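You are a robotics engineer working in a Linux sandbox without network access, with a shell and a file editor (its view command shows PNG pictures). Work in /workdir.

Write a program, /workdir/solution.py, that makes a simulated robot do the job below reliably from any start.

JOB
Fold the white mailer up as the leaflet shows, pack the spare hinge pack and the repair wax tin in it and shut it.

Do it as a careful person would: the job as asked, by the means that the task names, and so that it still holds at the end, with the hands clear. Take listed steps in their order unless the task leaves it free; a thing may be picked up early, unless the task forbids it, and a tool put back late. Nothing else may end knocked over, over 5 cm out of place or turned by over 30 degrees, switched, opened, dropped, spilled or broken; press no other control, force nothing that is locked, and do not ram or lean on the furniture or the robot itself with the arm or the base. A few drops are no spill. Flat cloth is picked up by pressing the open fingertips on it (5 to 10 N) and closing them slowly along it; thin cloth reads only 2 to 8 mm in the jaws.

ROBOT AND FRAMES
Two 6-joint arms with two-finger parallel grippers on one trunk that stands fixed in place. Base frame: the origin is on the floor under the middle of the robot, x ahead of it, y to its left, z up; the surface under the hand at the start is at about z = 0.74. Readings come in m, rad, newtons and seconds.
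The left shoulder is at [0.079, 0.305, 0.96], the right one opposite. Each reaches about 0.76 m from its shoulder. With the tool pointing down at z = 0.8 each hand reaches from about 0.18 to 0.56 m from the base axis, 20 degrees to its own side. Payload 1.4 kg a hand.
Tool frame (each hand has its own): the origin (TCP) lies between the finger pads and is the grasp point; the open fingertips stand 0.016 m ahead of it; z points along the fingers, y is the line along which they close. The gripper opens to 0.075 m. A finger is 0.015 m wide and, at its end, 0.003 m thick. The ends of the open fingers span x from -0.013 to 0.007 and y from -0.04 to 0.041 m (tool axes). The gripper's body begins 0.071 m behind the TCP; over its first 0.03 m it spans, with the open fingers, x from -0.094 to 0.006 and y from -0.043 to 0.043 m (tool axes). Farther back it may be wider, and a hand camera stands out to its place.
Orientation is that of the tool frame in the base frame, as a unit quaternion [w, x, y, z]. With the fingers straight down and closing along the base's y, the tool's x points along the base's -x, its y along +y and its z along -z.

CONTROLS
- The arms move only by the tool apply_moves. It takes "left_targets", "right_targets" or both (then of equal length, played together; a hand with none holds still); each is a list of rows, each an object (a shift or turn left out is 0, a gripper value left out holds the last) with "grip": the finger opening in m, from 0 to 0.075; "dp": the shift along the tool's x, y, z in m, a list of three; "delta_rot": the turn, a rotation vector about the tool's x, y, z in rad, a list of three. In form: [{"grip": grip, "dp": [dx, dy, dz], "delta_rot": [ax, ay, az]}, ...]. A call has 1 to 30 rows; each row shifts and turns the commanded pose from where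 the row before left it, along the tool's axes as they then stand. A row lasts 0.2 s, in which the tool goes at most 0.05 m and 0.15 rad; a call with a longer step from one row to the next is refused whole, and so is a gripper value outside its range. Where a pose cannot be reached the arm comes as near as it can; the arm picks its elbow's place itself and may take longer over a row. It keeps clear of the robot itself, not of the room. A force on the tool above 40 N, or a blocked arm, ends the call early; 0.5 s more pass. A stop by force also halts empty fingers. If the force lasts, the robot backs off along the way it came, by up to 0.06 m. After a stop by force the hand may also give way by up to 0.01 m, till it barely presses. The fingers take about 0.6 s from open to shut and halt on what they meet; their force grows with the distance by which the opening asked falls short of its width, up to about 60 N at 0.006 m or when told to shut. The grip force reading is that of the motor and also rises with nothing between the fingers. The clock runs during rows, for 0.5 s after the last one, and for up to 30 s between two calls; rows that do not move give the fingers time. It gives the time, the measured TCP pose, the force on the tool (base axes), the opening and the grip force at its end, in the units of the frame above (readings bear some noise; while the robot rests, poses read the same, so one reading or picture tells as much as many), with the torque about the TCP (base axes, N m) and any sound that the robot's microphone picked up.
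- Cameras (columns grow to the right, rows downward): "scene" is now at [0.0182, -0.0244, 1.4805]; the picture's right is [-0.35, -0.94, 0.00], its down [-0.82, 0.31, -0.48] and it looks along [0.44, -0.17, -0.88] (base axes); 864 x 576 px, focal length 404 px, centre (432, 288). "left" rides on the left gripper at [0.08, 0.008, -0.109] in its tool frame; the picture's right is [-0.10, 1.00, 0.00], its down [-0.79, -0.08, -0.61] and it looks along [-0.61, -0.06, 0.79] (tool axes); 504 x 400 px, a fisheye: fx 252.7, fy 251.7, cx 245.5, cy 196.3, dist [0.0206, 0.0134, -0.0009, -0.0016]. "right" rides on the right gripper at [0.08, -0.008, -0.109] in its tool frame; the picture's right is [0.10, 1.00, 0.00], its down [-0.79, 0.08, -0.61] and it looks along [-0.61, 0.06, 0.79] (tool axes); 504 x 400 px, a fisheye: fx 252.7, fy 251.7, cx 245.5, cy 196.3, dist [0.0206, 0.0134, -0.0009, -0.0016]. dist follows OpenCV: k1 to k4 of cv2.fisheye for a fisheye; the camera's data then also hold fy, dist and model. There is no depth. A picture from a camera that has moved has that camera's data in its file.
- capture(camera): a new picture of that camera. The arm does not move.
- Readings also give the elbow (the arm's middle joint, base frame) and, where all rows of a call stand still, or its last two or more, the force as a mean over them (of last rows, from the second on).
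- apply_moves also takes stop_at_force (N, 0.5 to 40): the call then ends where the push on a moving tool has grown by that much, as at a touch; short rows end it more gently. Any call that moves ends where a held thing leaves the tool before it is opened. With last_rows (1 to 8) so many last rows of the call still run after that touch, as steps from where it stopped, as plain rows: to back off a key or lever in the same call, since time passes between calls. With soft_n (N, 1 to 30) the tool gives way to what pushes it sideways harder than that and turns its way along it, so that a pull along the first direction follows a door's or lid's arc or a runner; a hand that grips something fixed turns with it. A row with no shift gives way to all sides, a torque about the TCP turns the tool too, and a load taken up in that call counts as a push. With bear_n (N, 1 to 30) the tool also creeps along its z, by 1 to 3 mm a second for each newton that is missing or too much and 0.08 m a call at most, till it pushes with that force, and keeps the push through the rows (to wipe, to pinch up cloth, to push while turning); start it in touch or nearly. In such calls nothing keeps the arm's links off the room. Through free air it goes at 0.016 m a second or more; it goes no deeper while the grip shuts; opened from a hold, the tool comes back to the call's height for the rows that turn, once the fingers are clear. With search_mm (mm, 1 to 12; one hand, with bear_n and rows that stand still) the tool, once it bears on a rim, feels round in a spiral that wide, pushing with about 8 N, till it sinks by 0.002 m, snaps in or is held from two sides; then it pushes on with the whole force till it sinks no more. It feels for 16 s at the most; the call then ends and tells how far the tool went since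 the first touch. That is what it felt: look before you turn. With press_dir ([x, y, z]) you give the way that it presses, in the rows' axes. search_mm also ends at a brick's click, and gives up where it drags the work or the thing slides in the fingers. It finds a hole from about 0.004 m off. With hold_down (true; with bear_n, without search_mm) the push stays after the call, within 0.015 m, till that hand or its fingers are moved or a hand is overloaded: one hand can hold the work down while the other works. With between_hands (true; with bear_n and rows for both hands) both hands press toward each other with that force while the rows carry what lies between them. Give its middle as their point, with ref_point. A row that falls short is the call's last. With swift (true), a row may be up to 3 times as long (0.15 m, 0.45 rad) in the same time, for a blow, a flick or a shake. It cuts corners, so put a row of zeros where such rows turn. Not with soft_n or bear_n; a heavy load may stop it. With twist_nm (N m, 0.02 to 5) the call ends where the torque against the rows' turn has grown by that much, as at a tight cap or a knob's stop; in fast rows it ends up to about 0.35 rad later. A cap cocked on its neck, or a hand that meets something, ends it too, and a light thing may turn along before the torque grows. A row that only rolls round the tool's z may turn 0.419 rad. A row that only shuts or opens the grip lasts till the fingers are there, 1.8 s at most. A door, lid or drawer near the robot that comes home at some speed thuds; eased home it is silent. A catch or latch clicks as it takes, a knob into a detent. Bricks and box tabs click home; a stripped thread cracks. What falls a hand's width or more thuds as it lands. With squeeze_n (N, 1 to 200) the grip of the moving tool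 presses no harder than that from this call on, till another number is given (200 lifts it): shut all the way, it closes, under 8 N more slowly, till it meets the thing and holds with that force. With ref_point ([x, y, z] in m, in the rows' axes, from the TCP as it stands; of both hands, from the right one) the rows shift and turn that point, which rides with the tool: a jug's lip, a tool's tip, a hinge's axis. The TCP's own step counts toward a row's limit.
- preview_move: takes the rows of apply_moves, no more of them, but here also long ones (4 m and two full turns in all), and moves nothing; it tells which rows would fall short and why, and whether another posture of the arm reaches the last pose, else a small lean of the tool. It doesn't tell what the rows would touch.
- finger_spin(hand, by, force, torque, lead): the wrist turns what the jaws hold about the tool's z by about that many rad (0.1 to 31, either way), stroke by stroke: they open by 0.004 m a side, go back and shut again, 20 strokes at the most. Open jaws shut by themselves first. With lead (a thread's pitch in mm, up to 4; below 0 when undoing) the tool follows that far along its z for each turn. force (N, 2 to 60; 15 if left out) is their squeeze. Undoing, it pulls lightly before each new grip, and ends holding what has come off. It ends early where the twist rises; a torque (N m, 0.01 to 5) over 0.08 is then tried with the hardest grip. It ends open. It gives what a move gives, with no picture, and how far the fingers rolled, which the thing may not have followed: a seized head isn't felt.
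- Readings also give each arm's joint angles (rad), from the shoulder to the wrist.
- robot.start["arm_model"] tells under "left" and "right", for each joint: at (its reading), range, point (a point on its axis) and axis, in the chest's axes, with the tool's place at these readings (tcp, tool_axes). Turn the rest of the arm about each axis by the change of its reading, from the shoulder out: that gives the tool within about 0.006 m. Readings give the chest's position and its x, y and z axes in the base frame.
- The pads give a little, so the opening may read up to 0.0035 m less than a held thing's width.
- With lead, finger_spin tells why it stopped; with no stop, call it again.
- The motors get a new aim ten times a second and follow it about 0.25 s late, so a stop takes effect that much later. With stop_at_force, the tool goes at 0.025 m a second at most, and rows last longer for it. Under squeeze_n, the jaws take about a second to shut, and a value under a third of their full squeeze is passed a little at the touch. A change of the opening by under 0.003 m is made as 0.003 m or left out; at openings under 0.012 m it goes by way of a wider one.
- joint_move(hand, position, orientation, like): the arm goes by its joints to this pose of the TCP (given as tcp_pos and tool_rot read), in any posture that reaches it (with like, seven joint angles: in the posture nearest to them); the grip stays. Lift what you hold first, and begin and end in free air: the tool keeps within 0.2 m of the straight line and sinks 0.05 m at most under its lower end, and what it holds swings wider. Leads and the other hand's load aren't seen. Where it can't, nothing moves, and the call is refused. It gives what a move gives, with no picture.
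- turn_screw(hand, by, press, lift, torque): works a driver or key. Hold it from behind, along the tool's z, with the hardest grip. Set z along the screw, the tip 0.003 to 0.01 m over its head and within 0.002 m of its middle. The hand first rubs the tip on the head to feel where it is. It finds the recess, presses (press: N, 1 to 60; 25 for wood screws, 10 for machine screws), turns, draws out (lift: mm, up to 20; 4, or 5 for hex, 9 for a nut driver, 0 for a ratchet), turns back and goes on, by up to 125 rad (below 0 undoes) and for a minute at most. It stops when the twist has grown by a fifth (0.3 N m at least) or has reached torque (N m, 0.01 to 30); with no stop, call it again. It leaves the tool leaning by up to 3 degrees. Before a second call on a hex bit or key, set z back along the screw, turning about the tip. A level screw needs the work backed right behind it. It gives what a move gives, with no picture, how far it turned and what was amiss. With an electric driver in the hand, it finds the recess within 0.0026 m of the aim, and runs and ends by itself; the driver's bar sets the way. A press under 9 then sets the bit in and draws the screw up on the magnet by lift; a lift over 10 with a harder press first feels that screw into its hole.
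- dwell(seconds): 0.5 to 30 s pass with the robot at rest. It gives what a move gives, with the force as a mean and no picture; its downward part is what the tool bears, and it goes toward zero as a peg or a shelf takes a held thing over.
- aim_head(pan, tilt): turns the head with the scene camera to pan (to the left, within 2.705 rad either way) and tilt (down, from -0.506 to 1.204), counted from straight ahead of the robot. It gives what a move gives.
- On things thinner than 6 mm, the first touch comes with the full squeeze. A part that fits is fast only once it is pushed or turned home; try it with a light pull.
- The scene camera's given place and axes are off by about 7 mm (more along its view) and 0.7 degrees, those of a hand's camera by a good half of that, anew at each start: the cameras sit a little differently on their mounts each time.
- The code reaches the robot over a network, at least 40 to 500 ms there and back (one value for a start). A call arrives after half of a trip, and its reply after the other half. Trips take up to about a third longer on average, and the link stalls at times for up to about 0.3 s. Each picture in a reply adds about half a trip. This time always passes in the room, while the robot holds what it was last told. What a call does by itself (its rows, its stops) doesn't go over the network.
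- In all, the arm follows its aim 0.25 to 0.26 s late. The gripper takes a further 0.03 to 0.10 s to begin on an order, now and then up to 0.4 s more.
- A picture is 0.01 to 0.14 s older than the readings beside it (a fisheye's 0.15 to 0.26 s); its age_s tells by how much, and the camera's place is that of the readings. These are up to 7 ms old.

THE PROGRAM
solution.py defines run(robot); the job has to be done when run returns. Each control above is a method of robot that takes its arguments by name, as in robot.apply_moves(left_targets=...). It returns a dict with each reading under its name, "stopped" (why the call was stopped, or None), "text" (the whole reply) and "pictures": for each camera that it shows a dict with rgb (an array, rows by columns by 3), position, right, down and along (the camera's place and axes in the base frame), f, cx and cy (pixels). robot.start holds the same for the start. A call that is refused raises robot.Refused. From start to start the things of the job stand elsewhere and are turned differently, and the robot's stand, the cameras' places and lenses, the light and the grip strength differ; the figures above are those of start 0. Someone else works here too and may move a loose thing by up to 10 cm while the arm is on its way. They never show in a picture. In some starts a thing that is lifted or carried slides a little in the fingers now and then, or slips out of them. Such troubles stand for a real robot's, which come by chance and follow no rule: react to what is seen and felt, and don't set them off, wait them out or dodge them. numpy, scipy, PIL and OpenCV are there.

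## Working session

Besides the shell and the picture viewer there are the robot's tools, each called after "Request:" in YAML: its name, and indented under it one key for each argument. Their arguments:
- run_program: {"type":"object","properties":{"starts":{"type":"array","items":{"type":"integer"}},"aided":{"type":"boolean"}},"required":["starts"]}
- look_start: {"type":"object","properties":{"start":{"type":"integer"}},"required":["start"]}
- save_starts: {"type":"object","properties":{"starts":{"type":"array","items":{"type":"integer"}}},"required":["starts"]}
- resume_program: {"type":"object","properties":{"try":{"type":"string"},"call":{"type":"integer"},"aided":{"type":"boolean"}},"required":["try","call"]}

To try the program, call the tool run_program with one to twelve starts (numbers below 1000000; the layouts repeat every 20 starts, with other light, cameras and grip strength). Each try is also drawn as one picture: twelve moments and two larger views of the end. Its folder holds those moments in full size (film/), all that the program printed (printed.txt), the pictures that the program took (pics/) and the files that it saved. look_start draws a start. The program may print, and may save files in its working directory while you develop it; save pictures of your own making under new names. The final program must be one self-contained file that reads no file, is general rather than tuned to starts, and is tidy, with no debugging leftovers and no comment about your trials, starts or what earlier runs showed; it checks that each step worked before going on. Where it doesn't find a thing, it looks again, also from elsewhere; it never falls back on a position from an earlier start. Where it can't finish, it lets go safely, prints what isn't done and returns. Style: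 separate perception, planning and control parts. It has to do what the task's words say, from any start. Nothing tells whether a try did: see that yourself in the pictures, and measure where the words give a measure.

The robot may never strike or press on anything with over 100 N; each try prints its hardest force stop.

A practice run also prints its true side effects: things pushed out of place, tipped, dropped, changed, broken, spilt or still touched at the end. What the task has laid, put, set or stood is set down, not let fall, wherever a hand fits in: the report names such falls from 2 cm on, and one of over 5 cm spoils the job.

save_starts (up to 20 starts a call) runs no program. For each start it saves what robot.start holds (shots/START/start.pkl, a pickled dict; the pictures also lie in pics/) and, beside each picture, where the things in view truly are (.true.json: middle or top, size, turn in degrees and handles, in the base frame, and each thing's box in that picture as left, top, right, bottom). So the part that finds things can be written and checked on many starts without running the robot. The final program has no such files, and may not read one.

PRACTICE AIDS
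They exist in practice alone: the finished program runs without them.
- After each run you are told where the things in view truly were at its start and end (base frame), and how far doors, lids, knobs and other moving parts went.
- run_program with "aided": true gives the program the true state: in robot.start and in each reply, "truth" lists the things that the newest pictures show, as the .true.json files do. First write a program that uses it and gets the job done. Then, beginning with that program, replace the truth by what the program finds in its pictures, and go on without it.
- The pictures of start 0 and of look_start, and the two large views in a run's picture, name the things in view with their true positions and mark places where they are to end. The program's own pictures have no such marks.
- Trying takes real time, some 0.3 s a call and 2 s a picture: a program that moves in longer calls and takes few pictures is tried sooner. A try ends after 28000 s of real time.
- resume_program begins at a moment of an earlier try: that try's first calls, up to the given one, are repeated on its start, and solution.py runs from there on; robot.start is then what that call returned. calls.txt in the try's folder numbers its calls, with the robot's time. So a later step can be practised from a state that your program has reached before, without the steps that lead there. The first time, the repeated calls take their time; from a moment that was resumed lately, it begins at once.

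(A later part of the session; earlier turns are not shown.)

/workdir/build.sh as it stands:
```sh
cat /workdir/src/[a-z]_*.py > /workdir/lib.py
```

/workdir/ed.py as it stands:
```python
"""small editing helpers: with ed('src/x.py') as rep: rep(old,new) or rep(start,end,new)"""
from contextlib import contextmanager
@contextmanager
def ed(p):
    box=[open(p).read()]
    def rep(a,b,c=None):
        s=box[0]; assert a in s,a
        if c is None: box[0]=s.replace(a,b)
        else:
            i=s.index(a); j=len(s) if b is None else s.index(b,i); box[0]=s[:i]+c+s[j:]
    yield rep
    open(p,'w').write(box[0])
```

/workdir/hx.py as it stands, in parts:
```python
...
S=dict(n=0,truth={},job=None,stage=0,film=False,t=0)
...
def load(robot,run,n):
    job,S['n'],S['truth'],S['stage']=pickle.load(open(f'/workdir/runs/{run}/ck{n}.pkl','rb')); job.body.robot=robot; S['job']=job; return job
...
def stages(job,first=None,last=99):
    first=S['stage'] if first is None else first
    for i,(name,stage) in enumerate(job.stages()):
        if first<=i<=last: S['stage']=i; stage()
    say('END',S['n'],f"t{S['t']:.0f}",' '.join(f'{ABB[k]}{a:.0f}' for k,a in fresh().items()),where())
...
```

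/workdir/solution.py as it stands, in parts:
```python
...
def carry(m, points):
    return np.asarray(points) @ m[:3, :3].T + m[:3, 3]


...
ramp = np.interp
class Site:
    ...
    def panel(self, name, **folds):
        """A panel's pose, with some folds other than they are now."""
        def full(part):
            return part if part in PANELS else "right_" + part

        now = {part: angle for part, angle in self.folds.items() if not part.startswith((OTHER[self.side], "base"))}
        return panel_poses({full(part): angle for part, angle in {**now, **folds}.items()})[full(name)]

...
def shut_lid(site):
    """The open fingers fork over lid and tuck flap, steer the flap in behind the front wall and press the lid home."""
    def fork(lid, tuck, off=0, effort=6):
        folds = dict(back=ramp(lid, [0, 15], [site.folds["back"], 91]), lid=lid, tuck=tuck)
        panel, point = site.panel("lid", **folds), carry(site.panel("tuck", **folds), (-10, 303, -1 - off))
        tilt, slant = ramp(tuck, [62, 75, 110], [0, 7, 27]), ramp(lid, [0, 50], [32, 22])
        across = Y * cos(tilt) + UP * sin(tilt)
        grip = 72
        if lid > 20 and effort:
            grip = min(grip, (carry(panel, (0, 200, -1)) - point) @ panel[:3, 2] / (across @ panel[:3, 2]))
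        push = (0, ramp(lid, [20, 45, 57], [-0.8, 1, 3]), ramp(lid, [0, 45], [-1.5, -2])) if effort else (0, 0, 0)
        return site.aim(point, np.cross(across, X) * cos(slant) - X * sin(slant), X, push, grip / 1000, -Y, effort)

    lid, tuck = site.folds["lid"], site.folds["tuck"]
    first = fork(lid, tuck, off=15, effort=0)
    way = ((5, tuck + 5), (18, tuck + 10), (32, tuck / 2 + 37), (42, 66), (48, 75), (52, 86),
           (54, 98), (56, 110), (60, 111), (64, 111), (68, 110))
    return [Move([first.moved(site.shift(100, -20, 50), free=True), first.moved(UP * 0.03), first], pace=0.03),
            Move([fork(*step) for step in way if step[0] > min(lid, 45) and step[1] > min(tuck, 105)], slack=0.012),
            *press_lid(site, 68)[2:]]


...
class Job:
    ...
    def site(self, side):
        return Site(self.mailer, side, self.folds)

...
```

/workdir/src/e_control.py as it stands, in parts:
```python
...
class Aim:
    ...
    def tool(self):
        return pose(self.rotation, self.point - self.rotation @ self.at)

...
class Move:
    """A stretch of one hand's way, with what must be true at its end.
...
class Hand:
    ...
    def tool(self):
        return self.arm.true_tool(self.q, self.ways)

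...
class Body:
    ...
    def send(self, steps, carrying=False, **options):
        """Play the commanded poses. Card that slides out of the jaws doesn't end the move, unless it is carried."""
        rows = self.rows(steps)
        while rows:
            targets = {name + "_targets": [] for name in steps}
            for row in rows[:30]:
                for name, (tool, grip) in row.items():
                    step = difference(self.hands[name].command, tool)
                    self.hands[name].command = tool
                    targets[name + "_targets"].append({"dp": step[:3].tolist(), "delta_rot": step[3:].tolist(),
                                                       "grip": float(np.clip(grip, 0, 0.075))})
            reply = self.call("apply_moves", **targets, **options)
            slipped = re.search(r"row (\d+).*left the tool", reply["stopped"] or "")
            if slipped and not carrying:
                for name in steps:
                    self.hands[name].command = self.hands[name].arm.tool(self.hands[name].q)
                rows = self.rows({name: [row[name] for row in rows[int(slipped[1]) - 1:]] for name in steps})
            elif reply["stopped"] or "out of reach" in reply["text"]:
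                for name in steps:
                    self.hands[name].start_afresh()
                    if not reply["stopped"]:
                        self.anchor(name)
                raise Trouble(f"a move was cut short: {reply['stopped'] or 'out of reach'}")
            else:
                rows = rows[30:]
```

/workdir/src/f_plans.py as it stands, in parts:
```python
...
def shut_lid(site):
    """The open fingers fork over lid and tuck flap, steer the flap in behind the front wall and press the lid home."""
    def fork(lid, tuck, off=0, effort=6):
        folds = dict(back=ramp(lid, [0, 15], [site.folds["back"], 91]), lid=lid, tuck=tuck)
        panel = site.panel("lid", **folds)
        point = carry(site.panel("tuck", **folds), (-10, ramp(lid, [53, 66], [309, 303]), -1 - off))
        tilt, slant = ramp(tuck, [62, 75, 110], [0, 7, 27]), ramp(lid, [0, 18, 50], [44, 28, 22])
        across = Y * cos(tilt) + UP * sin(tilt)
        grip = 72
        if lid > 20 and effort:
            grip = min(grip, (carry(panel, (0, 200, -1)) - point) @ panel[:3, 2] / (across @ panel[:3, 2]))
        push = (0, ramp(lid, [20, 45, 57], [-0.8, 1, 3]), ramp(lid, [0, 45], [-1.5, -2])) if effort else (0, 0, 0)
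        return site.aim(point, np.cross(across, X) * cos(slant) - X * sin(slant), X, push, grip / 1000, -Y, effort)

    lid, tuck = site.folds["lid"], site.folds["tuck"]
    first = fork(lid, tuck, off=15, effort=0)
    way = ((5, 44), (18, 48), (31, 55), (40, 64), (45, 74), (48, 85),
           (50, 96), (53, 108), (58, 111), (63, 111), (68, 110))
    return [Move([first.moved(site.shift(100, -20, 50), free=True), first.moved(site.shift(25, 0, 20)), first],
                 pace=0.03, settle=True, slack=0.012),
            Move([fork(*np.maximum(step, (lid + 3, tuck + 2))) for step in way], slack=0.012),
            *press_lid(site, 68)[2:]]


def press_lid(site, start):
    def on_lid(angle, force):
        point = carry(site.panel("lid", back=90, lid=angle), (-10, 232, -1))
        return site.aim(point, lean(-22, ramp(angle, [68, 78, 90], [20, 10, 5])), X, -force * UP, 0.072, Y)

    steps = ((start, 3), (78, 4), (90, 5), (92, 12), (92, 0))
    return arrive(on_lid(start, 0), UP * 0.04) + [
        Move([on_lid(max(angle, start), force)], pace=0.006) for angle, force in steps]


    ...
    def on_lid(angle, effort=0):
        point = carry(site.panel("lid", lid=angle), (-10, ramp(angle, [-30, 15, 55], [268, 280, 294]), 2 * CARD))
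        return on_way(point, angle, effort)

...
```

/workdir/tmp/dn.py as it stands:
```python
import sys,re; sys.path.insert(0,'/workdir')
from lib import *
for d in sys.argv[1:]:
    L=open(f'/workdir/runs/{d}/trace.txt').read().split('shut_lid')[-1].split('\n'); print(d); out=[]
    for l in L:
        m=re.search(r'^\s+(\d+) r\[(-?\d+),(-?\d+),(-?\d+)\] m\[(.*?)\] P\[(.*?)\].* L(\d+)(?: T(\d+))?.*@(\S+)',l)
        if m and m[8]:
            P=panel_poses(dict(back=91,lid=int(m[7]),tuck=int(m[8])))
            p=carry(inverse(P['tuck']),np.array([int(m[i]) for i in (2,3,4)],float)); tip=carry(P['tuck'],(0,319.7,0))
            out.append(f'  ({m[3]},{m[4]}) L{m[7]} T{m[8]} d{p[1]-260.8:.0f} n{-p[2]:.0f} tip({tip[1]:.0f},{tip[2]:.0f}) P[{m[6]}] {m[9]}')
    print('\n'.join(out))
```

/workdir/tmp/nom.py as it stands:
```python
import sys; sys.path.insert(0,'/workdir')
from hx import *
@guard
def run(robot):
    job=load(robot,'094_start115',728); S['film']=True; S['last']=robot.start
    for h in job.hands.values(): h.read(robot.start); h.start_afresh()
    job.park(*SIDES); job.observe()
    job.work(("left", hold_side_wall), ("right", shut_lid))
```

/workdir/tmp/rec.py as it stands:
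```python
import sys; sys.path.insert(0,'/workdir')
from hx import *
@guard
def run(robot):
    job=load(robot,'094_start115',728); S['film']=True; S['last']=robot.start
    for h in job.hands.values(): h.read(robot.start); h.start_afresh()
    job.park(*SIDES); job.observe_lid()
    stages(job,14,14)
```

```bash
cd /workdir
python - <<'E'
from ed import ed
with ed('src/f_plans.py') as rep:
    rep('''        panel = site.panel("lid", **folds)
        point = carry(site.panel("tuck", **folds), (-10, ramp(lid, [53, 66], [309, 303]), -1 - off))
''','''        panel, point = site.panel("lid", **folds), carry(site.panel("tuck", **folds), (-10, 303, -1 - off))
''')
    rep('''    way = ((5, 44), (18, 48), (31, 55), (40, 64), (45, 74), (48, 85),
           (50, 96), (53, 108), (58, 111), (63, 111), (68, 110))
''','''    way = ((5, tuck + 5), (18, tuck + 10), (32, tuck / 2 + 37), (42, 66), (48, 75), (52, 86),
           (54, 98), (56, 110), (60, 111), (64, 111), (68, 110))
''')
    rep('''            Move([fork(*np.maximum(step, (lid + 3, tuck + 2))) for step in way], slack=0.012),
''','''            *(Move([fork(*step)], slack=0.012) for step in way if step[0] > lid),
''')
    rep('''        Move([on_lid(max(angle, start), force)], pace=0.006) for angle, force in steps]''','''        Move([on_lid(max(angle, start), force)], pace=0.006, slack=0.025) for angle, force in steps]''')
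with ed('src/e_control.py') as rep:
    rep('''        """Play the commanded poses. Card that slides out of the jaws doesn't end the move, unless it is carried."""
''','''        """Play the commanded poses.

        Card that slides out of the jaws doesn't end the move, unless it is carried. But the robot then lets both
        hands go slack, so the one that stood still gets its command again too.
        """
''')
    rep('''                for name in steps:
                    self.hands[name].command = self.hands[name].arm.tool(self.hands[name].q)
                rows = self.rows({name: [row[name] for row in rows[int(slipped[1]) - 1:]] for name in steps})
''','''                steps = {name: [row.get(name, (hand.command, hand.grip)) for row in rows[int(slipped[1]) - 1:]]
                         for name, hand in self.hands.items()}
                for hand in self.hands.values():
                    hand.command = hand.arm.tool(hand.q)
                rows = self.rows(steps)
''')
E
sh build.sh; cp tmp/nom.py solution.py
```

```text
(no output)
```

Request:
resume_program:
  try: "092_start115"
  call: 724
  aided: true

```text
start 115: the program ran to its end; ended at 1893 s after 69 calls; force stops 0; side effects: none; picture: runs/102_start115/film.png
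truly, at the start (base frame, m): white mailer middle [0.412, -0.143, 0.741], turned -120.0 degrees; spare hinge pack middle [0.57, 0.234, 0.75], turned -9.0 degrees; white mailer inside top [0.415, -0.145, 0.743], turned -120.0 degrees; repair wax tin middle [0.539, -0.463, 0.749], turned 162.0 degrees; white mailer right inner wall middle [0.306, -0.326, 0.741], turned to 0.0 degrees (shut 90.0, open 0.0); white mailer right wall top middle [0.324, -0.296, 0.741], turned to 0.0 degrees (shut 90.0, open 0.0); white mailer right outer wall middle [0.342, -0.265, 0.741], turned to 0.0 degrees (shut 90.0, open 0.0); white mailer right back ear middle [0.429, -0.308, 0.741], turned to 0.0 degrees (shut 90.0, open 0.0); white mailer right front ear middle [0.26, -0.211, 0.741], turned to -0.0 degrees (shut 90.0, open 0.0); white mailer right lid wing middle [0.523, -0.347, 0.741], turned to 0.0 degrees (shut 90.0, open 0.0)
truly, at the end (base frame, m): white mailer middle [0.393, -0.006, 0.741], turned -86.0 degrees; white mailer right wall top middle [0.4, -0.11, 0.807], turned to 90.4 degrees (shut 90.0, open 0.0); white mailer right outer wall middle [0.4, -0.114, 0.774], turned to 89.6 degrees (shut 90.0, open 0.0)
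truly, parts that move: white mailer right inner wall turns from 90 (shut) to 0 (open) degrees: 0 at the start, 0 to 89 on the way, 89 at the end; white mailer right wall top turns from 90 (shut) to 0 (open) degrees: 0 at the start, 0 to 90.4 on the way, 90.4 at the end; white mailer right outer wall turns from 90 (shut) to 0 (open) degrees: 0 at the start, 0 to 89.6 on the way, 89.6 at the end; white mailer right back ear turns from 90 (shut) to 0 (open) degrees: 0 at the start, 0 to 0 on the way, 0 at the end; white mailer right front ear turns from 90 (shut) to 0 (open) degrees: -0 at the start, -0 to -0 on the way, -0 at the end; white mailer right lid wing turns from 90 (shut) to 0 (open) degrees: 0 at the start, 0 to 90.3 on the way, 90.3 at the end; white mailer left lid wing turns from 90 (shut) to 0 (open) degrees: 91.8 at the start, 91.8 to 91.8 on the way, 91.8 at the end; white mailer left wall top turns from 90 (shut) to 0 (open) degrees: 92.2 at the start, 92.1 to 94.2 on the way, 93.1 at the end
```

```bash
cd /workdir && cp final_092.py solution.py; grep -E 'm[0-9]+ r|m4 l|back|held|TROUBLE' runs/102_start115/trace.txt| sed 's/  */ /g; s/lt94//; s/li8[56]//'; python tmp/dn.py 102_start115
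```

```text
 744 m4 l[103,-15,64] m[4,-3,-4] P[0,0,-22] F[5,-3,26] w9.7 g5   @392,-5,741,-86
 747 m0 r[-9,55,239] m[1,-1,-1] P[0,0,0] F[1,-1,1] w71.6 g0   @392,-5,741,-86
 778 m12 r[-8,-27,103] m[2,-1,-3] P[0,0,-3] F[0,1,-2] w72.4 g1 L72 T102  @393,-5,741,-86
 780 m13 r[-7,-33,86] m[3,-1,-4] P[0,0,-4] F[2,-2,1] w72.4 g1 L82 T97  @393,-5,741,-86
 782 m14 r[-5,-39,67] m[5,-4,-2] P[0,0,-5] F[3,-3,6] w72.4 g0 L92   @393,-5,741,-86
 784 m15 r[-4,-42,64] m[5,-8,-1] P[0,0,-12] F[-1,-2,18] w72.4 g0 L92   @393,-5,741,-86
 786 m16 r[-4,-37,67] m[6,-3,2] P[0,0,0] F[3,-4,10] w72.1 g0 L92   @393,-5,741,-86
 back 788 r[25,-43,154] m[-4,2,3] P[0,0,0] F[0,0,-3] w72.4 g0 L92   @393,-5,741,-86
 back 793 l[146,-20,142] m[-6,7,3] P[0,0,0] F[-1,0,-2] w8.8 g0 L92 lt93  @393,-6,741,-86
102_start115
  (26,223) L7 T46 d34 n9 tip(0,230) P[0,0,-1] 392,-5,741,-86
  (-45,179) L35 T53 d34 n6 tip(-70,174) P[0,-1,-2] 392,-5,741,-86
  (-61,154) L43 T64 d36 n4 tip(-81,143) P[-1,3,-4] 392,-5,741,-86
  (-67,128) L50 T75 d37 n1 tip(-84,115) P[0,2,-3] 392,-5,741,-86
  (-69,110) L58 T81 d33 n2 tip(-85,89) P[-1,4,-3] 392,-5,741,-86
  (-63,103) L60 T91 d30 n-0 tip(-77,78) P[-2,5,-3] 392,-5,741,-86
  (-54,96) L61 T106 d32 n-3 tip(-63,70) P[-2,5,-3] 392,-5,741,-86
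  (-55,86) L66 T108 d31 n-3 tip(-60,59) P[-2,4,-2] 392,-5,741,-86
  (-56,79) L69 T107 d32 n-3 tip(-61,52) P[-2,4,-2] 392,-5,741,-86
  (-58,71) L72 T105 d33 n-3 tip(-62,46) P[-2,4,-2] 392,-5,741,-86
```

```bash
cd /workdir && python - <<'E'
from ed import ed
with ed('src/f_plans.py') as rep:
    rep("(54, 98), (56, 110), (60, 111), (64, 111), (68, 110))","(54, 99), (55, 113), (59, 115), (64, 114), (68, 111))")
E
sh build.sh; cat > solution.py <<'E'
import sys; sys.path.insert(0,'/workdir')
from hx import *
@guard
def run(robot):
    job=load(robot,'093_start55',766); S['film']=True
    stages(job,14,14)
E
sed -n 766,768p runs/093_start55/calls.txt; grep -n shut_lid runs/093_start55/trace.txt runs/093_start50/trace.txt
```

```text
766 1651.5 s capture
767 1655.7 s apply_moves
768 1657.8 s apply_moves
runs/093_start55/trace.txt:369:766 r shut_lid
runs/093_start50/trace.txt:349:701 r shut_lid
```

Request:
resume_program:
  try: "093_start55"
  call: 766
  aided: true

```text
start 55: the program ran to its end; ended at 1758 s after 77 calls; force stops 0; side effects: none; picture: runs/103_start55/film.png
truly, at the start (base frame, m): white mailer middle [0.412, -0.143, 0.741], turned -120.0 degrees; spare hinge pack middle [0.57, 0.234, 0.75], turned -9.0 degrees; white mailer inside top [0.415, -0.145, 0.743], turned -120.0 degrees; repair wax tin middle [0.539, -0.463, 0.749], turned 162.0 degrees; white mailer right outer wall middle [0.342, -0.265, 0.741], turned to 0.0 degrees (shut 90.0, open 0.0); white mailer right wall top middle [0.324, -0.296, 0.741], turned to 0.0 degrees (shut 90.0, open 0.0); white mailer right front ear middle [0.26, -0.211, 0.741], turned to -0.0 degrees (shut 90.0, open 0.0); white mailer right inner wall middle [0.306, -0.326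, 0.741], turned to 0.0 degrees (shut 90.0, open 0.0); white mailer right back ear middle [0.429, -0.308, 0.741], turned to 0.0 degrees (shut 90.0, open 0.0); white mailer front wall middle [0.326, -0.093, 0.741], turned to 0.0 degrees (shut 90.0, open 0.0); white mailer back wall middle [0.498, -0.192, 0.741], turned to -0.0 degrees (shut 90.0, open 0.0); white mailer right lid wing middle [0.523, -0.347, 0.741], turned to 0.0 degrees (shut 90.0, open 0.0); white mailer lid middle [0.582, -0.241, 0.741], turned to -0.0 degrees (shut 90.0, open 0.0); white mailer left front ear middle [0.395, 0.023, 0.741], turned to -0.0 degrees (shut 90.0, open 0.0); white mailer left outer wall middle [0.482, -0.02, 0.741], turned to 0.0 degrees (shut 90.0, open 0.0); white mailer left back ear middle [0.564, -0.074, 0.741], turned to 0.0 degrees (shut 90.0, open 0.0)
truly, at the end (base frame, m): white mailer middle [0.387, -0.008, 0.741], turned -90.0 degrees; spare hinge pack middle [0.391, 0.033, 0.753], turned 0.0 degrees; white mailer inside top [0.391, -0.008, 0.743], turned -90.0 degrees; repair wax tin middle [0.388, -0.05, 0.752], turned -180.0 degrees; white mailer right wall top middle [0.387, -0.113, 0.807], turned to 90.0 degrees (shut 90.0, open 0.0); white mailer right front ear middle [0.35, -0.113, 0.773], turned to 89.6 degrees (shut 90.0, open 0.0); white mailer right outer wall middle [0.387, -0.116, 0.774], turned to 89.6 degrees (shut 90.0, open 0.0); white mailer right inner wall middle [0.387, -0.109, 0.774], turned to 89.4 degrees (shut 90.0, open 0.0); white mailer right lid wing middle [0.387, -0.105, 0.78], turned to 89.1 degrees (shut 90.0, open 0.0)
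truly, parts that move: white mailer right outer wall turns from 90 (shut) to 0 (open) degrees: 0 at the start, -8.5 to 90.4 on the way, 89.6 at the end; white mailer right wall top turns from 90 (shut) to 0 (open) degrees: 0 at the start, 0 to 98.1 on the way, 90 at the end; white mailer right front ear turns from 90 (shut) to 0 (open) degrees: -0 at the start, -65.8 to 172 on the way, 89.6 at the end; white mailer right inner wall turns from 90 (shut) to 0 (open) degrees: 0 at the start, 0 to 101.7 on the way, 89.4 at the end; white mailer right back ear turns from 90 (shut) to 0 (open) degrees: 0 at the start, -31.3 to 167.8 on the way, 89.6 at the end; white mailer front wall turns from 90 (shut) to 0 (open) degrees: 0 at the start, 0 to 157.8 on the way, 89.4 at the end; white mailer back wall turns from 90 (shut) to 0 (open) degrees: -0 at the start, -0 to 149.1 on the way, 90.6 at the end; white mailer right lid wing turns from 90 (shut) to 0 (open) degrees: 0 at the start, 0 to 167.9 on the way, 89.1 at the end
```

```bash
cd /workdir && cp tmp/nom.py solution.py; grep -E 'm[0-9]+ r|m4 l|back|held|TROUBLE|side|END' runs/103_start55/trace.txt| sed 's/  */ /g; s/lt94//; s/li8[56]//'; python tmp/dn.py 103_start55
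```

```text
 777 m4 l[107,-19,61] m[8,-7,-7] P[0,0,-22] F[5,-1,27] w9.9 g5   lw89 @387,-8,741,-90
 781 m0 r[-11,56,239] m[-1,-1,-1] P[0,0,0] F[3,-6,-2] w72.0 g0   lw89 @387,-8,741,-90
 814 m12 r[-4,-23,102] m[5,3,-4] P[0,0,-3] F[1,2,-2] w69.5 g1 L70 T103   lw89 @387,-8,741,-90
 816 m13 r[-5,-30,84] m[5,1,-6] P[0,0,-4] F[3,-1,2] w69.5 g1 L81 T97   lw89 @387,-8,741,-90
 818 m14 r[-4,-34,67] m[6,1,-2] P[0,0,-5] F[4,-2,5] w69.5 g0 L91 T89   lw89 @387,-8,741,-90
 820 m15 r[-3,-37,64] m[7,-3,-2] P[0,0,-12] F[0,-1,21] w69.5 g0 L92 T88   lw89 @387,-8,741,-90
 822 m16 r[-4,-34,67] m[6,1,2] P[0,0,0] F[2,-2,10] w72.2 g0 L92 T88   lw89 @387,-8,741,-90
 back 824 r[26,-40,151] m[-3,1,1] P[0,0,0] F[-1,0,-3] w72.5 g0 L92 T88   lw89 @387,-8,741,-90
 back 829 l[153,-26,136] m[-3,5,1] P[0,0,0] F[-1,-1,-4] w9.0 g0 L91 T88   lw89 @387,-8,741,-90
 836 m0 r[191,12,156] m[1,-7,-4] P[0,0,0] F[-2,-2,0] w75.0 g0 L91 T88  @387,-8,741,-90
 back 839 r[258,10,217] m[0,3,0] P[0,0,0] F[-3,-4,-2] w75.0 g0 T88  lw89 @387,-8,741,-90
 side L90 T78 {'lid': 91, 'tuck': 88}
END 843 t1758 @387,-8,741,-90
103_start55
  (23,222) L8 T45 d34 n8 tip(-2,230) P[0,0,-1] 387,-8,741,-90
  (-15,207) L20 T48 d39 n5 tip(-36,210) P[1,-1,-1] 387,-8,741,-90
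  (-47,176) L35 T56 d36 n5 tip(-70,171) P[0,-1,-1] 387,-8,741,-90
  (-67,148) L47 T58 d36 n4 tip(-88,138) P[-2,2,-2] 387,-8,741,-90
  (-71,132) L52 T64 d35 n2 tip(-91,119) P[-2,3,-3] 387,-8,741,-90
  (-70,113) L58 T76 d31 n1 tip(-88,93) P[-2,4,-2] 387,-8,741,-90
  (-62,103) L60 T92 d30 n-1 tip(-76,77) P[-3,5,-3] 387,-8,741,-90
  (-51,98) L61 T110 d29 n-4 tip(-59,69) P[-3,5,-2] 387,-8,741,-90
  (-51,90) L62 T112 d35 n-4 tip(-57,67) P[-2,4,-2] 387,-8,741,-90
  (-54,82) L64 T115 d39 n0 tip(-54,62) P[1,1,-2] 387,-8,741,-90
  (-58,71) L68 T113 d42 n2 tip(-55,54) P[3,1,-2] 387,-8,741,-90
```

Request:
resume_program:
  try: "092_start115"
  call: 724
  aided: true

```text
start 115: the program ran to its end; ended at 1891 s after 67 calls; force stops 0; side effects: none; picture: runs/104_start115/film.png
truly, at the start (base frame, m): white mailer middle [0.412, -0.143, 0.741], turned -120.0 degrees; spare hinge pack middle [0.57, 0.234, 0.75], turned -9.0 degrees; white mailer inside top [0.415, -0.145, 0.743], turned -120.0 degrees; repair wax tin middle [0.539, -0.463, 0.749], turned 162.0 degrees; white mailer right inner wall middle [0.306, -0.326, 0.741], turned to 0.0 degrees (shut 90.0, open 0.0); white mailer right wall top middle [0.324, -0.296, 0.741], turned to 0.0 degrees (shut 90.0, open 0.0); white mailer right outer wall middle [0.342, -0.265, 0.741], turned to 0.0 degrees (shut 90.0, open 0.0); white mailer right back ear middle [0.429, -0.308, 0.741], turned to 0.0 degrees (shut 90.0, open 0.0); white mailer right front ear middle [0.26, -0.211, 0.741], turned to -0.0 degrees (shut 90.0, open 0.0); white mailer right lid wing middle [0.523, -0.347, 0.741], turned to 0.0 degrees (shut 90.0, open 0.0)
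truly, at the end (base frame, m): white mailer middle [0.392, -0.005, 0.741], turned -86.0 degrees; white mailer right wall top middle [0.4, -0.11, 0.807], turned to 90.4 degrees (shut 90.0, open 0.0); white mailer right outer wall middle [0.4, -0.113, 0.774], turned to 89.6 degrees (shut 90.0, open 0.0)
truly, parts that move: white mailer right inner wall turns from 90 (shut) to 0 (open) degrees: 0 at the start, 0 to 89 on the way, 89 at the end; white mailer right wall top turns from 90 (shut) to 0 (open) degrees: 0 at the start, 0 to 90.4 on the way, 90.4 at the end; white mailer right outer wall turns from 90 (shut) to 0 (open) degrees: 0 at the start, 0 to 89.6 on the way, 89.6 at the end; white mailer right back ear turns from 90 (shut) to 0 (open) degrees: 0 at the start, 0 to 0 on the way, 0 at the end; white mailer right front ear turns from 90 (shut) to 0 (open) degrees: -0 at the start, -0 to -0 on the way, -0 at the end; white mailer right lid wing turns from 90 (shut) to 0 (open) degrees: 0 at the start, 0 to 90.3 on the way, 90.3 at the end; white mailer left lid wing turns from 90 (shut) to 0 (open) degrees: 91.8 at the start, 91.8 to 91.8 on the way, 91.8 at the end; white mailer left wall top turns from 90 (shut) to 0 (open) degrees: 92.2 at the start, 92.2 to 94.2 on the way, 93.2 at the end
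```

```bash
cd /workdir && cp final_092.py solution.py; grep -E 'm0 r|m4 l|back|held|TROUBLE|side|END' runs/104_start115/trace.txt| sed 's/  */ /g; s/lt94//; s/li8[56]//'; python tmp/dn.py 104_start115
```

```text
 744 m4 l[104,-15,63] m[5,-3,-5] P[0,0,-22] F[5,-3,26] w9.7 g5   @391,-4,741,-86
 747 m0 r[-10,55,238] m[0,-1,-1] P[0,0,0] F[1,0,1] w71.6 g0   @392,-4,741,-86
 back 786 r[25,-42,153] m[-3,1,2] P[0,0,0] F[-1,-1,-2] w69.5 g0 L92   @392,-5,741,-86
 back 791 l[149,-21,138] m[-4,6,0] P[0,0,0] F[-1,0,-3] w8.8 g0 L92 lt93  @392,-5,741,-86
104_start115
  (25,222) L7 T46 d34 n8 tip(0,230) P[0,0,2] 392,-4,741,-86
  (-14,209) L16 T59 d45 n7 tip(-29,206) P[1,-1,-1] 392,-4,741,-86
  (-61,149) L43 T69 d38 n3 tip(-79,138) P[-2,3,-5] 392,-4,741,-86
  (-71,129) L51 T70 d38 n2 tip(-87,116) P[-2,4,-5] 392,-4,741,-86
  (-71,112) L57 T78 d35 n2 tip(-86,94) P[-2,5,-5] 392,-4,741,-86
  (-59,104) L59 T96 d30 n-1 tip(-72,78) P[-2,4,-2] 392,-4,741,-86
  (-53,99) L60 T110 d31 n-1 tip(-59,71) P[-2,5,-3] 392,-4,741,-86
  (-52,90) L64 T112 d31 n-3 tip(-57,62) P[-2,5,-3] 392,-4,741,-86
  (-52,79) L68 T112 d34 n-4 tip(-56,54) P[-2,4,-2] 392,-4,741,-86
  (-55,72) L71 T111 d35 n-2 tip(-56,48) P[-1,3,-1] 392,-5,741,-86
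```

```bash
cd /workdir && cp tmp/rec.py solution.py
```

```text
(no output)
```

Request:
resume_program:
  try: "092_start115"
  call: 776
  aided: true

```text
start 115: the program ran to its end; ended at 2276 s after 200 calls; force stops 0; side effects: none; picture: runs/105_start115/film.png
truly, at the start (base frame, m): white mailer middle [0.412, -0.143, 0.741], turned -120.0 degrees; spare hinge pack middle [0.57, 0.234, 0.75], turned -9.0 degrees; white mailer inside top [0.415, -0.145, 0.743], turned -120.0 degrees; repair wax tin middle [0.539, -0.463, 0.749], turned 162.0 degrees; white mailer right inner wall middle [0.306, -0.326, 0.741], turned to 0.0 degrees (shut 90.0, open 0.0); white mailer right wall top middle [0.324, -0.296, 0.741], turned to 0.0 degrees (shut 90.0, open 0.0); white mailer right outer wall middle [0.342, -0.265, 0.741], turned to 0.0 degrees (shut 90.0, open 0.0); white mailer right back ear middle [0.429, -0.308, 0.741], turned to 0.0 degrees (shut 90.0, open 0.0); white mailer right front ear middle [0.26, -0.211, 0.741], turned to -0.0 degrees (shut 90.0, open 0.0); white mailer right lid wing middle [0.523, -0.347, 0.741], turned to 0.0 degrees (shut 90.0, open 0.0)
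truly, at the end (base frame, m): white mailer middle [0.389, -0.003, 0.741], turned -89.0 degrees; white mailer right wall top middle [0.391, -0.108, 0.807], turned to 90.3 degrees (shut 90.0, open 0.0); white mailer right outer wall middle [0.391, -0.112, 0.774], turned to 89.6 degrees (shut 90.0, open 0.0); white mailer right inner wall middle [0.391, -0.105, 0.774], turned to 89.0 degrees (shut 90.0, open 0.0); white mailer right lid wing middle [0.391, -0.1, 0.78], turned to 90.2 degrees (shut 90.0, open 0.0)
truly, parts that move: white mailer right inner wall turns from 90 (shut) to 0 (open) degrees: 0 at the start, 0 to 89 on the way, 89 at the end; white mailer right wall top turns from 90 (shut) to 0 (open) degrees: 0 at the start, 0 to 90.4 on the way, 90.3 at the end; white mailer right outer wall turns from 90 (shut) to 0 (open) degrees: 0 at the start, 0 to 89.6 on the way, 89.6 at the end; white mailer right back ear turns from 90 (shut) to 0 (open) degrees: 0 at the start, 0 to 0 on the way, 0 at the end; white mailer right front ear turns from 90 (shut) to 0 (open) degrees: -0 at the start, -0 to -0 on the way, -0 at the end; white mailer right lid wing turns from 90 (shut) to 0 (open) degrees: 0 at the start, 0 to 90.3 on the way, 90.2 at the end; white mailer tuck flap turns from 90 (shut) to 0 (open) degrees: 30.8 at the start, 17.9 to 111.9 on the way, 88.3 at the end; white mailer front wall turns from 90 (shut) to 0 (open) degrees: 90.6 at the start, 89.4 to 90.6 on the way, 89.4 at the end
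```

```bash
cd /workdir && cp final_092.py solution.py; sed 's/  */ /g; s/lt94//; s/li8[56]//' runs/105_start115/trace.txt | grep -v ' l\[' | awk '/shut_lid/{s=1} !s || /side|END|TROUBLE|held|shut_lid|!/' | cut -c1-110; python tmp/dn.py 105_start115
```

```text
 see 405,0,-79(-1,4,-0) m0 L56?
 734 m0 r[190,23,161] m[0,4,1] P[0,0,0] F[-2,-5,0] w74.8 g0 T31   @406,-4,741,-79
 back 737 r[229,24,196] m[2,3,1] P[0,0,0] F[-4,-7,-2] w74.8 g0   @406,-4,741,-79
 side L57 T29 {'lid': 55, 'tuck': 31}
741 r open_lid
 756 m0 r[-8,-123,164] m[1,-2,2] P[0,0,0] F[-4,2,1] w0.0 g43   @408,-6,741,-79
 758 m1 r[-10,-122,111] m[0,-2,0] P[0,0,0] F[1,0,1] w0.0 g43   @408,-6,741,-79
 761 r[-9,-74,152] m[0,-2,0] P[0,2,-2] F[0,-5,1] w0.0 g43 L41 T50   @408,-6,741,-79
 763 r[-11,-39,184] m[-1,2,2] P[0,2,-1] F[2,-5,0] w0.0 g43 L26 T50   @408,-6,741,-79
 766 r[-10,-4,203] m[0,1,2] P[0,1,-1] F[1,1,-2] w0.0 g44 L14 T37   @408,-6,741,-79
 768 r[-10,34,208] m[0,0,-2] P[0,0,-1] F[2,-5,-1] w0.0 g43 L1 T36   @408,-6,741,-79
 770 r[-10,73,210] m[0,0,0] P[0,0,-1] F[1,-7,-1] w0.0 g43 L-12 T35   @408,-6,741,-79
 772 r[-11,110,199] m[-1,1,0] P[0,0,0] F[1,-5,-1] w0.0 g43 L-23 T34   @408,-6,741,-79
 774 r[-10,139,179] m[0,-2,-1] P[0,0,0] F[1,-7,-1] w0.0 g44 L-32   @408,-6,741,-79
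 776 m3 r[19,-37,246] m[-1,1,2] P[0,0,0] F[0,-1,-3] w0.0 g43 L-5   @408,-6,741,-79
 back 778 r[60,-60,324] m[-1,3,3] P[0,0,0] F[0,-1,-2] w0.0 g43 L-5   @408,-6,741,-79
 see 407,-1,-80(-1,6,-1) m0 L-1? T45?
 790 m0 r[190,21,160] m[1,1,0] P[0,0,0] F[-1,-4,-1] w74.6 g0 L-5 T31   @408,-7,741,-79
 back 793 r[228,21,193] m[1,4,-1] P[0,0,0] F[-3,-5,-1] w74.6 g0 L-5 T31   @408,-7,741,-79
 see 407,-1,-80(-1,6,-1) m0 T15?
 side L0 T15 {'lid': -5, 'tuck': 31}
798 l hold_front_wall
 see 388,2,-90(-1,4,-1) m0 F90?
818 r bend_tuck 83
 833 m0 r[66,58,226] m[0,-1,-1] P[0,0,0] F[1,1,2] w49.6 g0 L-5 T31   @389,-3,741,-89
 835 m1 r[66,59,227] m[0,1,1] P[0,0,0] F[3,-1,3] w2.0 g56   @389,-3,741,-89
 838 m2 r[66,36,200] m[0,-1,0] P[0,0,0] F[0,1,3] w2.0 g56 T82   @389,-3,741,-89
 840 m3 r[101,32,234] m[0,1,3] P[0,0,0] F[-1,4,-2] w35.0 g0 T44   @389,-3,741,-89
 back 842 r[182,6,264] m[1,3,1] P[0,0,0] F[-3,-2,0] w35.0 g0 T44   @389,-3,741,-89
 see 388,1,-90(-1,4,-1) m0 T45?
853 r shut_lid
 side L93 T75 {'lid': 91, 'tuck': 88}
END 928 t2276 @389,-3,741,-89
105_start115
  (-47,175) L38 T49 d31 n5 tip(-75,171) P[0,0,0] 389,-3,741,-89
  (-66,152) L48 T51 d33 n5 tip(-91,143) P[0,1,-1] 389,-3,741,-89
  (-69,131) L53 T66 d31 n3 tip(-91,114) P[-2,4,-3] 389,-3,741,-89
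  (-68,112) L59 T80 d28 n2 tip(-86,87) P[-2,4,-2] 389,-3,741,-89
  (-62,102) L62 T92 d26 n-0 tip(-76,72) P[-2,4,-1] 389,-3,741,-89
  (-52,98) L62 T109 d27 n-3 tip(-60,67) P[-3,5,-2] 389,-3,741,-89
  (-52,87) L67 T112 d28 n-4 tip(-56,56) P[-2,4,-1] 389,-3,741,-89
  (-53,82) L69 T112 d29 n-4 tip(-56,52) P[-3,4,-1] 389,-3,741,-89
  (-56,72) L72 T108 d32 n-3 tip(-59,45) P[-1,2,0] 389,-3,741,-89
```

```bash
cd /workdir
sh build.sh; cp lib.py solution.py; cp lib.py final_106.py; awk 'length>120' solution.py; diff final_092.py solution.py; sed -n 1,40p solution.py; grep -n -i -E "start ?[0-9]|run [0-9]|trial|debug|TODO|truth|open\(" solution.py
```

```text
882c882,886
<         """Play the commanded poses. Card that slides out of the jaws doesn't end the move, unless it is carried."""
---
>         """Play the commanded poses.
> 
>         Card that slides out of the jaws doesn't end the move, unless it is carried. But the robot then lets both
>         hands go slack, so the one that stood still gets its command again too.
>         """
895,897c899,903
<                 for name in steps:
<                     self.hands[name].command = self.hands[name].arm.tool(self.hands[name].q)
<                 rows = self.rows({name: [row[name] for row in rows[int(slipped[1]) - 1:]] for name in steps})
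---
>                 steps = {name: [row.get(name, (hand.command, hand.grip)) for row in rows[int(slipped[1]) - 1:]]
>                          for name, hand in self.hands.items()}
>                 for hand in self.hands.values():
>                     hand.command = hand.arm.tool(hand.q)
>                 rows = self.rows(steps)
1076c1082
<     return press(aim, 16, behind(aim, 0.06))
---
>     return press(aim, 22, behind(aim, 0.06))
1403,1404c1409,1410
<     """Pinch the tuck flap by its corner and turn it about its crease."""
<     slant, now = 63, site.folds["tuck"]
---
>     """Pinch the tuck flap by its corner and turn it about its crease, with the lid upright at the last."""
>     slant, now, rest = 63, site.folds["tuck"], 0.55 * top
1406a1413
>         panel = site.panel("tuck", lid=ramp(angle, [rest, top], [site.folds["lid"], 0]), tuck=angle)
1409c1416
<         return site.aim_on(site.panel("tuck", tuck=angle), point, along, camera, grip=grip)
---
>         return site.aim_on(panel, point, along, camera, grip=grip)
1411c1418
<     outside, rest = on_tuck(now, 0.05, 90).moved(0, free=True), 0.55 * top
---
>     outside = on_tuck(now, 0.05, 90).moved(0, free=True)
1423c1430
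<         tilt, slant = ramp(tuck, [62, 75, 110], [0, 7, 27]), ramp(lid, [0, 50], [32, 22])
---
>         tilt, slant = ramp(tuck, [62, 75, 110], [0, 7, 27]), ramp(lid, [0, 18, 50], [44, 28, 22])
1434,1436c1441,1444
<            (54, 98), (56, 110), (60, 111), (64, 111), (68, 110))
<     return [Move([first.moved(site.shift(100, -20, 50), free=True), first.moved(UP * 0.03), first], pace=0.03),
<             Move([fork(*step) for step in way if step[0] > min(lid, 45) and step[1] > min(tuck, 105)], slack=0.012),
---
>            (54, 99), (55, 113), (59, 115), (64, 114), (68, 111))
>     return [Move([first.moved(site.shift(100, -20, 50), free=True), first.moved(site.shift(25, 0, 20)), first],
>                  pace=0.03, settle=True, slack=0.012),
>             *(Move([fork(*step)], slack=0.012) for step in way if step[0] > lid),
1447c1455,1471
<         Move([on_lid(max(angle, start), force)], pace=0.006) for angle, force in steps]
---
>         Move([on_lid(max(angle, start), force)], pace=0.006, slack=0.025) for angle, force in steps]
> 
> 
> def open_lid(site):
>     """Push the lid back by its tuck flap, and well beyond upright, for it springs back."""
>     def on_way(point, angle, effort=0):
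>         return site.aim(point, lean(ramp(angle, [0, 55], [-40, -25]), 18), X, effort=effort)
> 
>     def on_lid(angle, effort=0):
>         point = carry(site.panel("lid", lid=angle), (-10, ramp(angle, [-30, 15, 55], [268, 280, 294]), 2 * CARD))
>         return on_way(point, angle, effort)
> 
>     now = site.folds["lid"]
>     first = on_way(carry(site.panel("tuck", tuck=35), (-10, 319.7, 0)) - (0, 20, 35), now)
>     return arrive(first, UP * 0.06) + [
>         Move([on_lid(angle, effort=4) for angle in degrees_between(now, -35, 16)], slack=0.02),
>         Move([on_lid(-10), on_lid(15), on_lid(40), on_lid(40).moved(site.shift(30, 0, 60))], pace=0.015)]
1593c1617
<         shapes, loose = ((90, 98), (70, 108), (48, 58), (0, 45)), {"lid": (0, 93), "tuck": (30, 110)}
---
>         shapes, loose = ((90, 98), (70, 108), (52, 45), (0, 45)), {"lid": (0, 93), "tuck": (30, 110)}
1601a1626,1627
>         if self.folds["lid"] < 40:
>             self.observe({"tuck": 45}, tuck=(10, 80))
1814,1815c1840,1844
<     def shut(self):
<         for _ in range(4):
---
>     def reopen_lid(self):
>         """The tuck flap can be steered in only while the lid still springs against the fingers."""
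>         for _ in range(3):
>             self.work(("left", hold_side_wall), ("right", open_lid))
>             self.observe_lid()
1817,1818c1846,1851
<                 self.keep_in_place()
<             if self.folds["lid"] > 66:
---
>                 return self.fold_tuck()
>         raise Trouble("the half-shut lid can't be opened again")
> 
>     def shut(self):
>         for _ in range(5):
>             if self.folds["lid"] > 62:
1820a1854,1857
>                 if self.folds["lid"] > 33:
>                     self.reopen_lid()
>                 if self.folds["lid"] < 20:
>                     self.keep_in_place()
"""Fold a roll-end mailer from its flat blank, pack two things in it and shut it.

Parts: geometry, arm model, mailer model, perception, control, planning, job.
Lengths are in metres, except on the mailer itself, where they are in millimetres.
"""
import re
from contextlib import ExitStack, contextmanager
from dataclasses import dataclass, field, replace
from functools import partial

import cv2
import numpy as np
from scipy.ndimage import gaussian_filter, map_coordinates

BENCH = 0.74
X, Y, UP = np.eye(3)
SIDES = {"right": 1, "left": -1}
OTHER = {"right": "left", "left": "right"}


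class Trouble(Exception):
    """A step could not be done."""


# ------------------------------------------------------------------ geometry

def unit(v):
    v = np.asarray(v, float)
    return v / np.linalg.norm(v, axis=-1, keepdims=True)


def turn(vector):
    """Rotation matrix of a rotation vector."""
    return cv2.Rodrigues(np.asarray(vector, float))[0]


def turn_vector(rotation):
    skew = (rotation - rotation.T)[[2, 0, 1], [1, 2, 0]] / 2
    if np.trace(rotation) > 2.99:
        return skew
```

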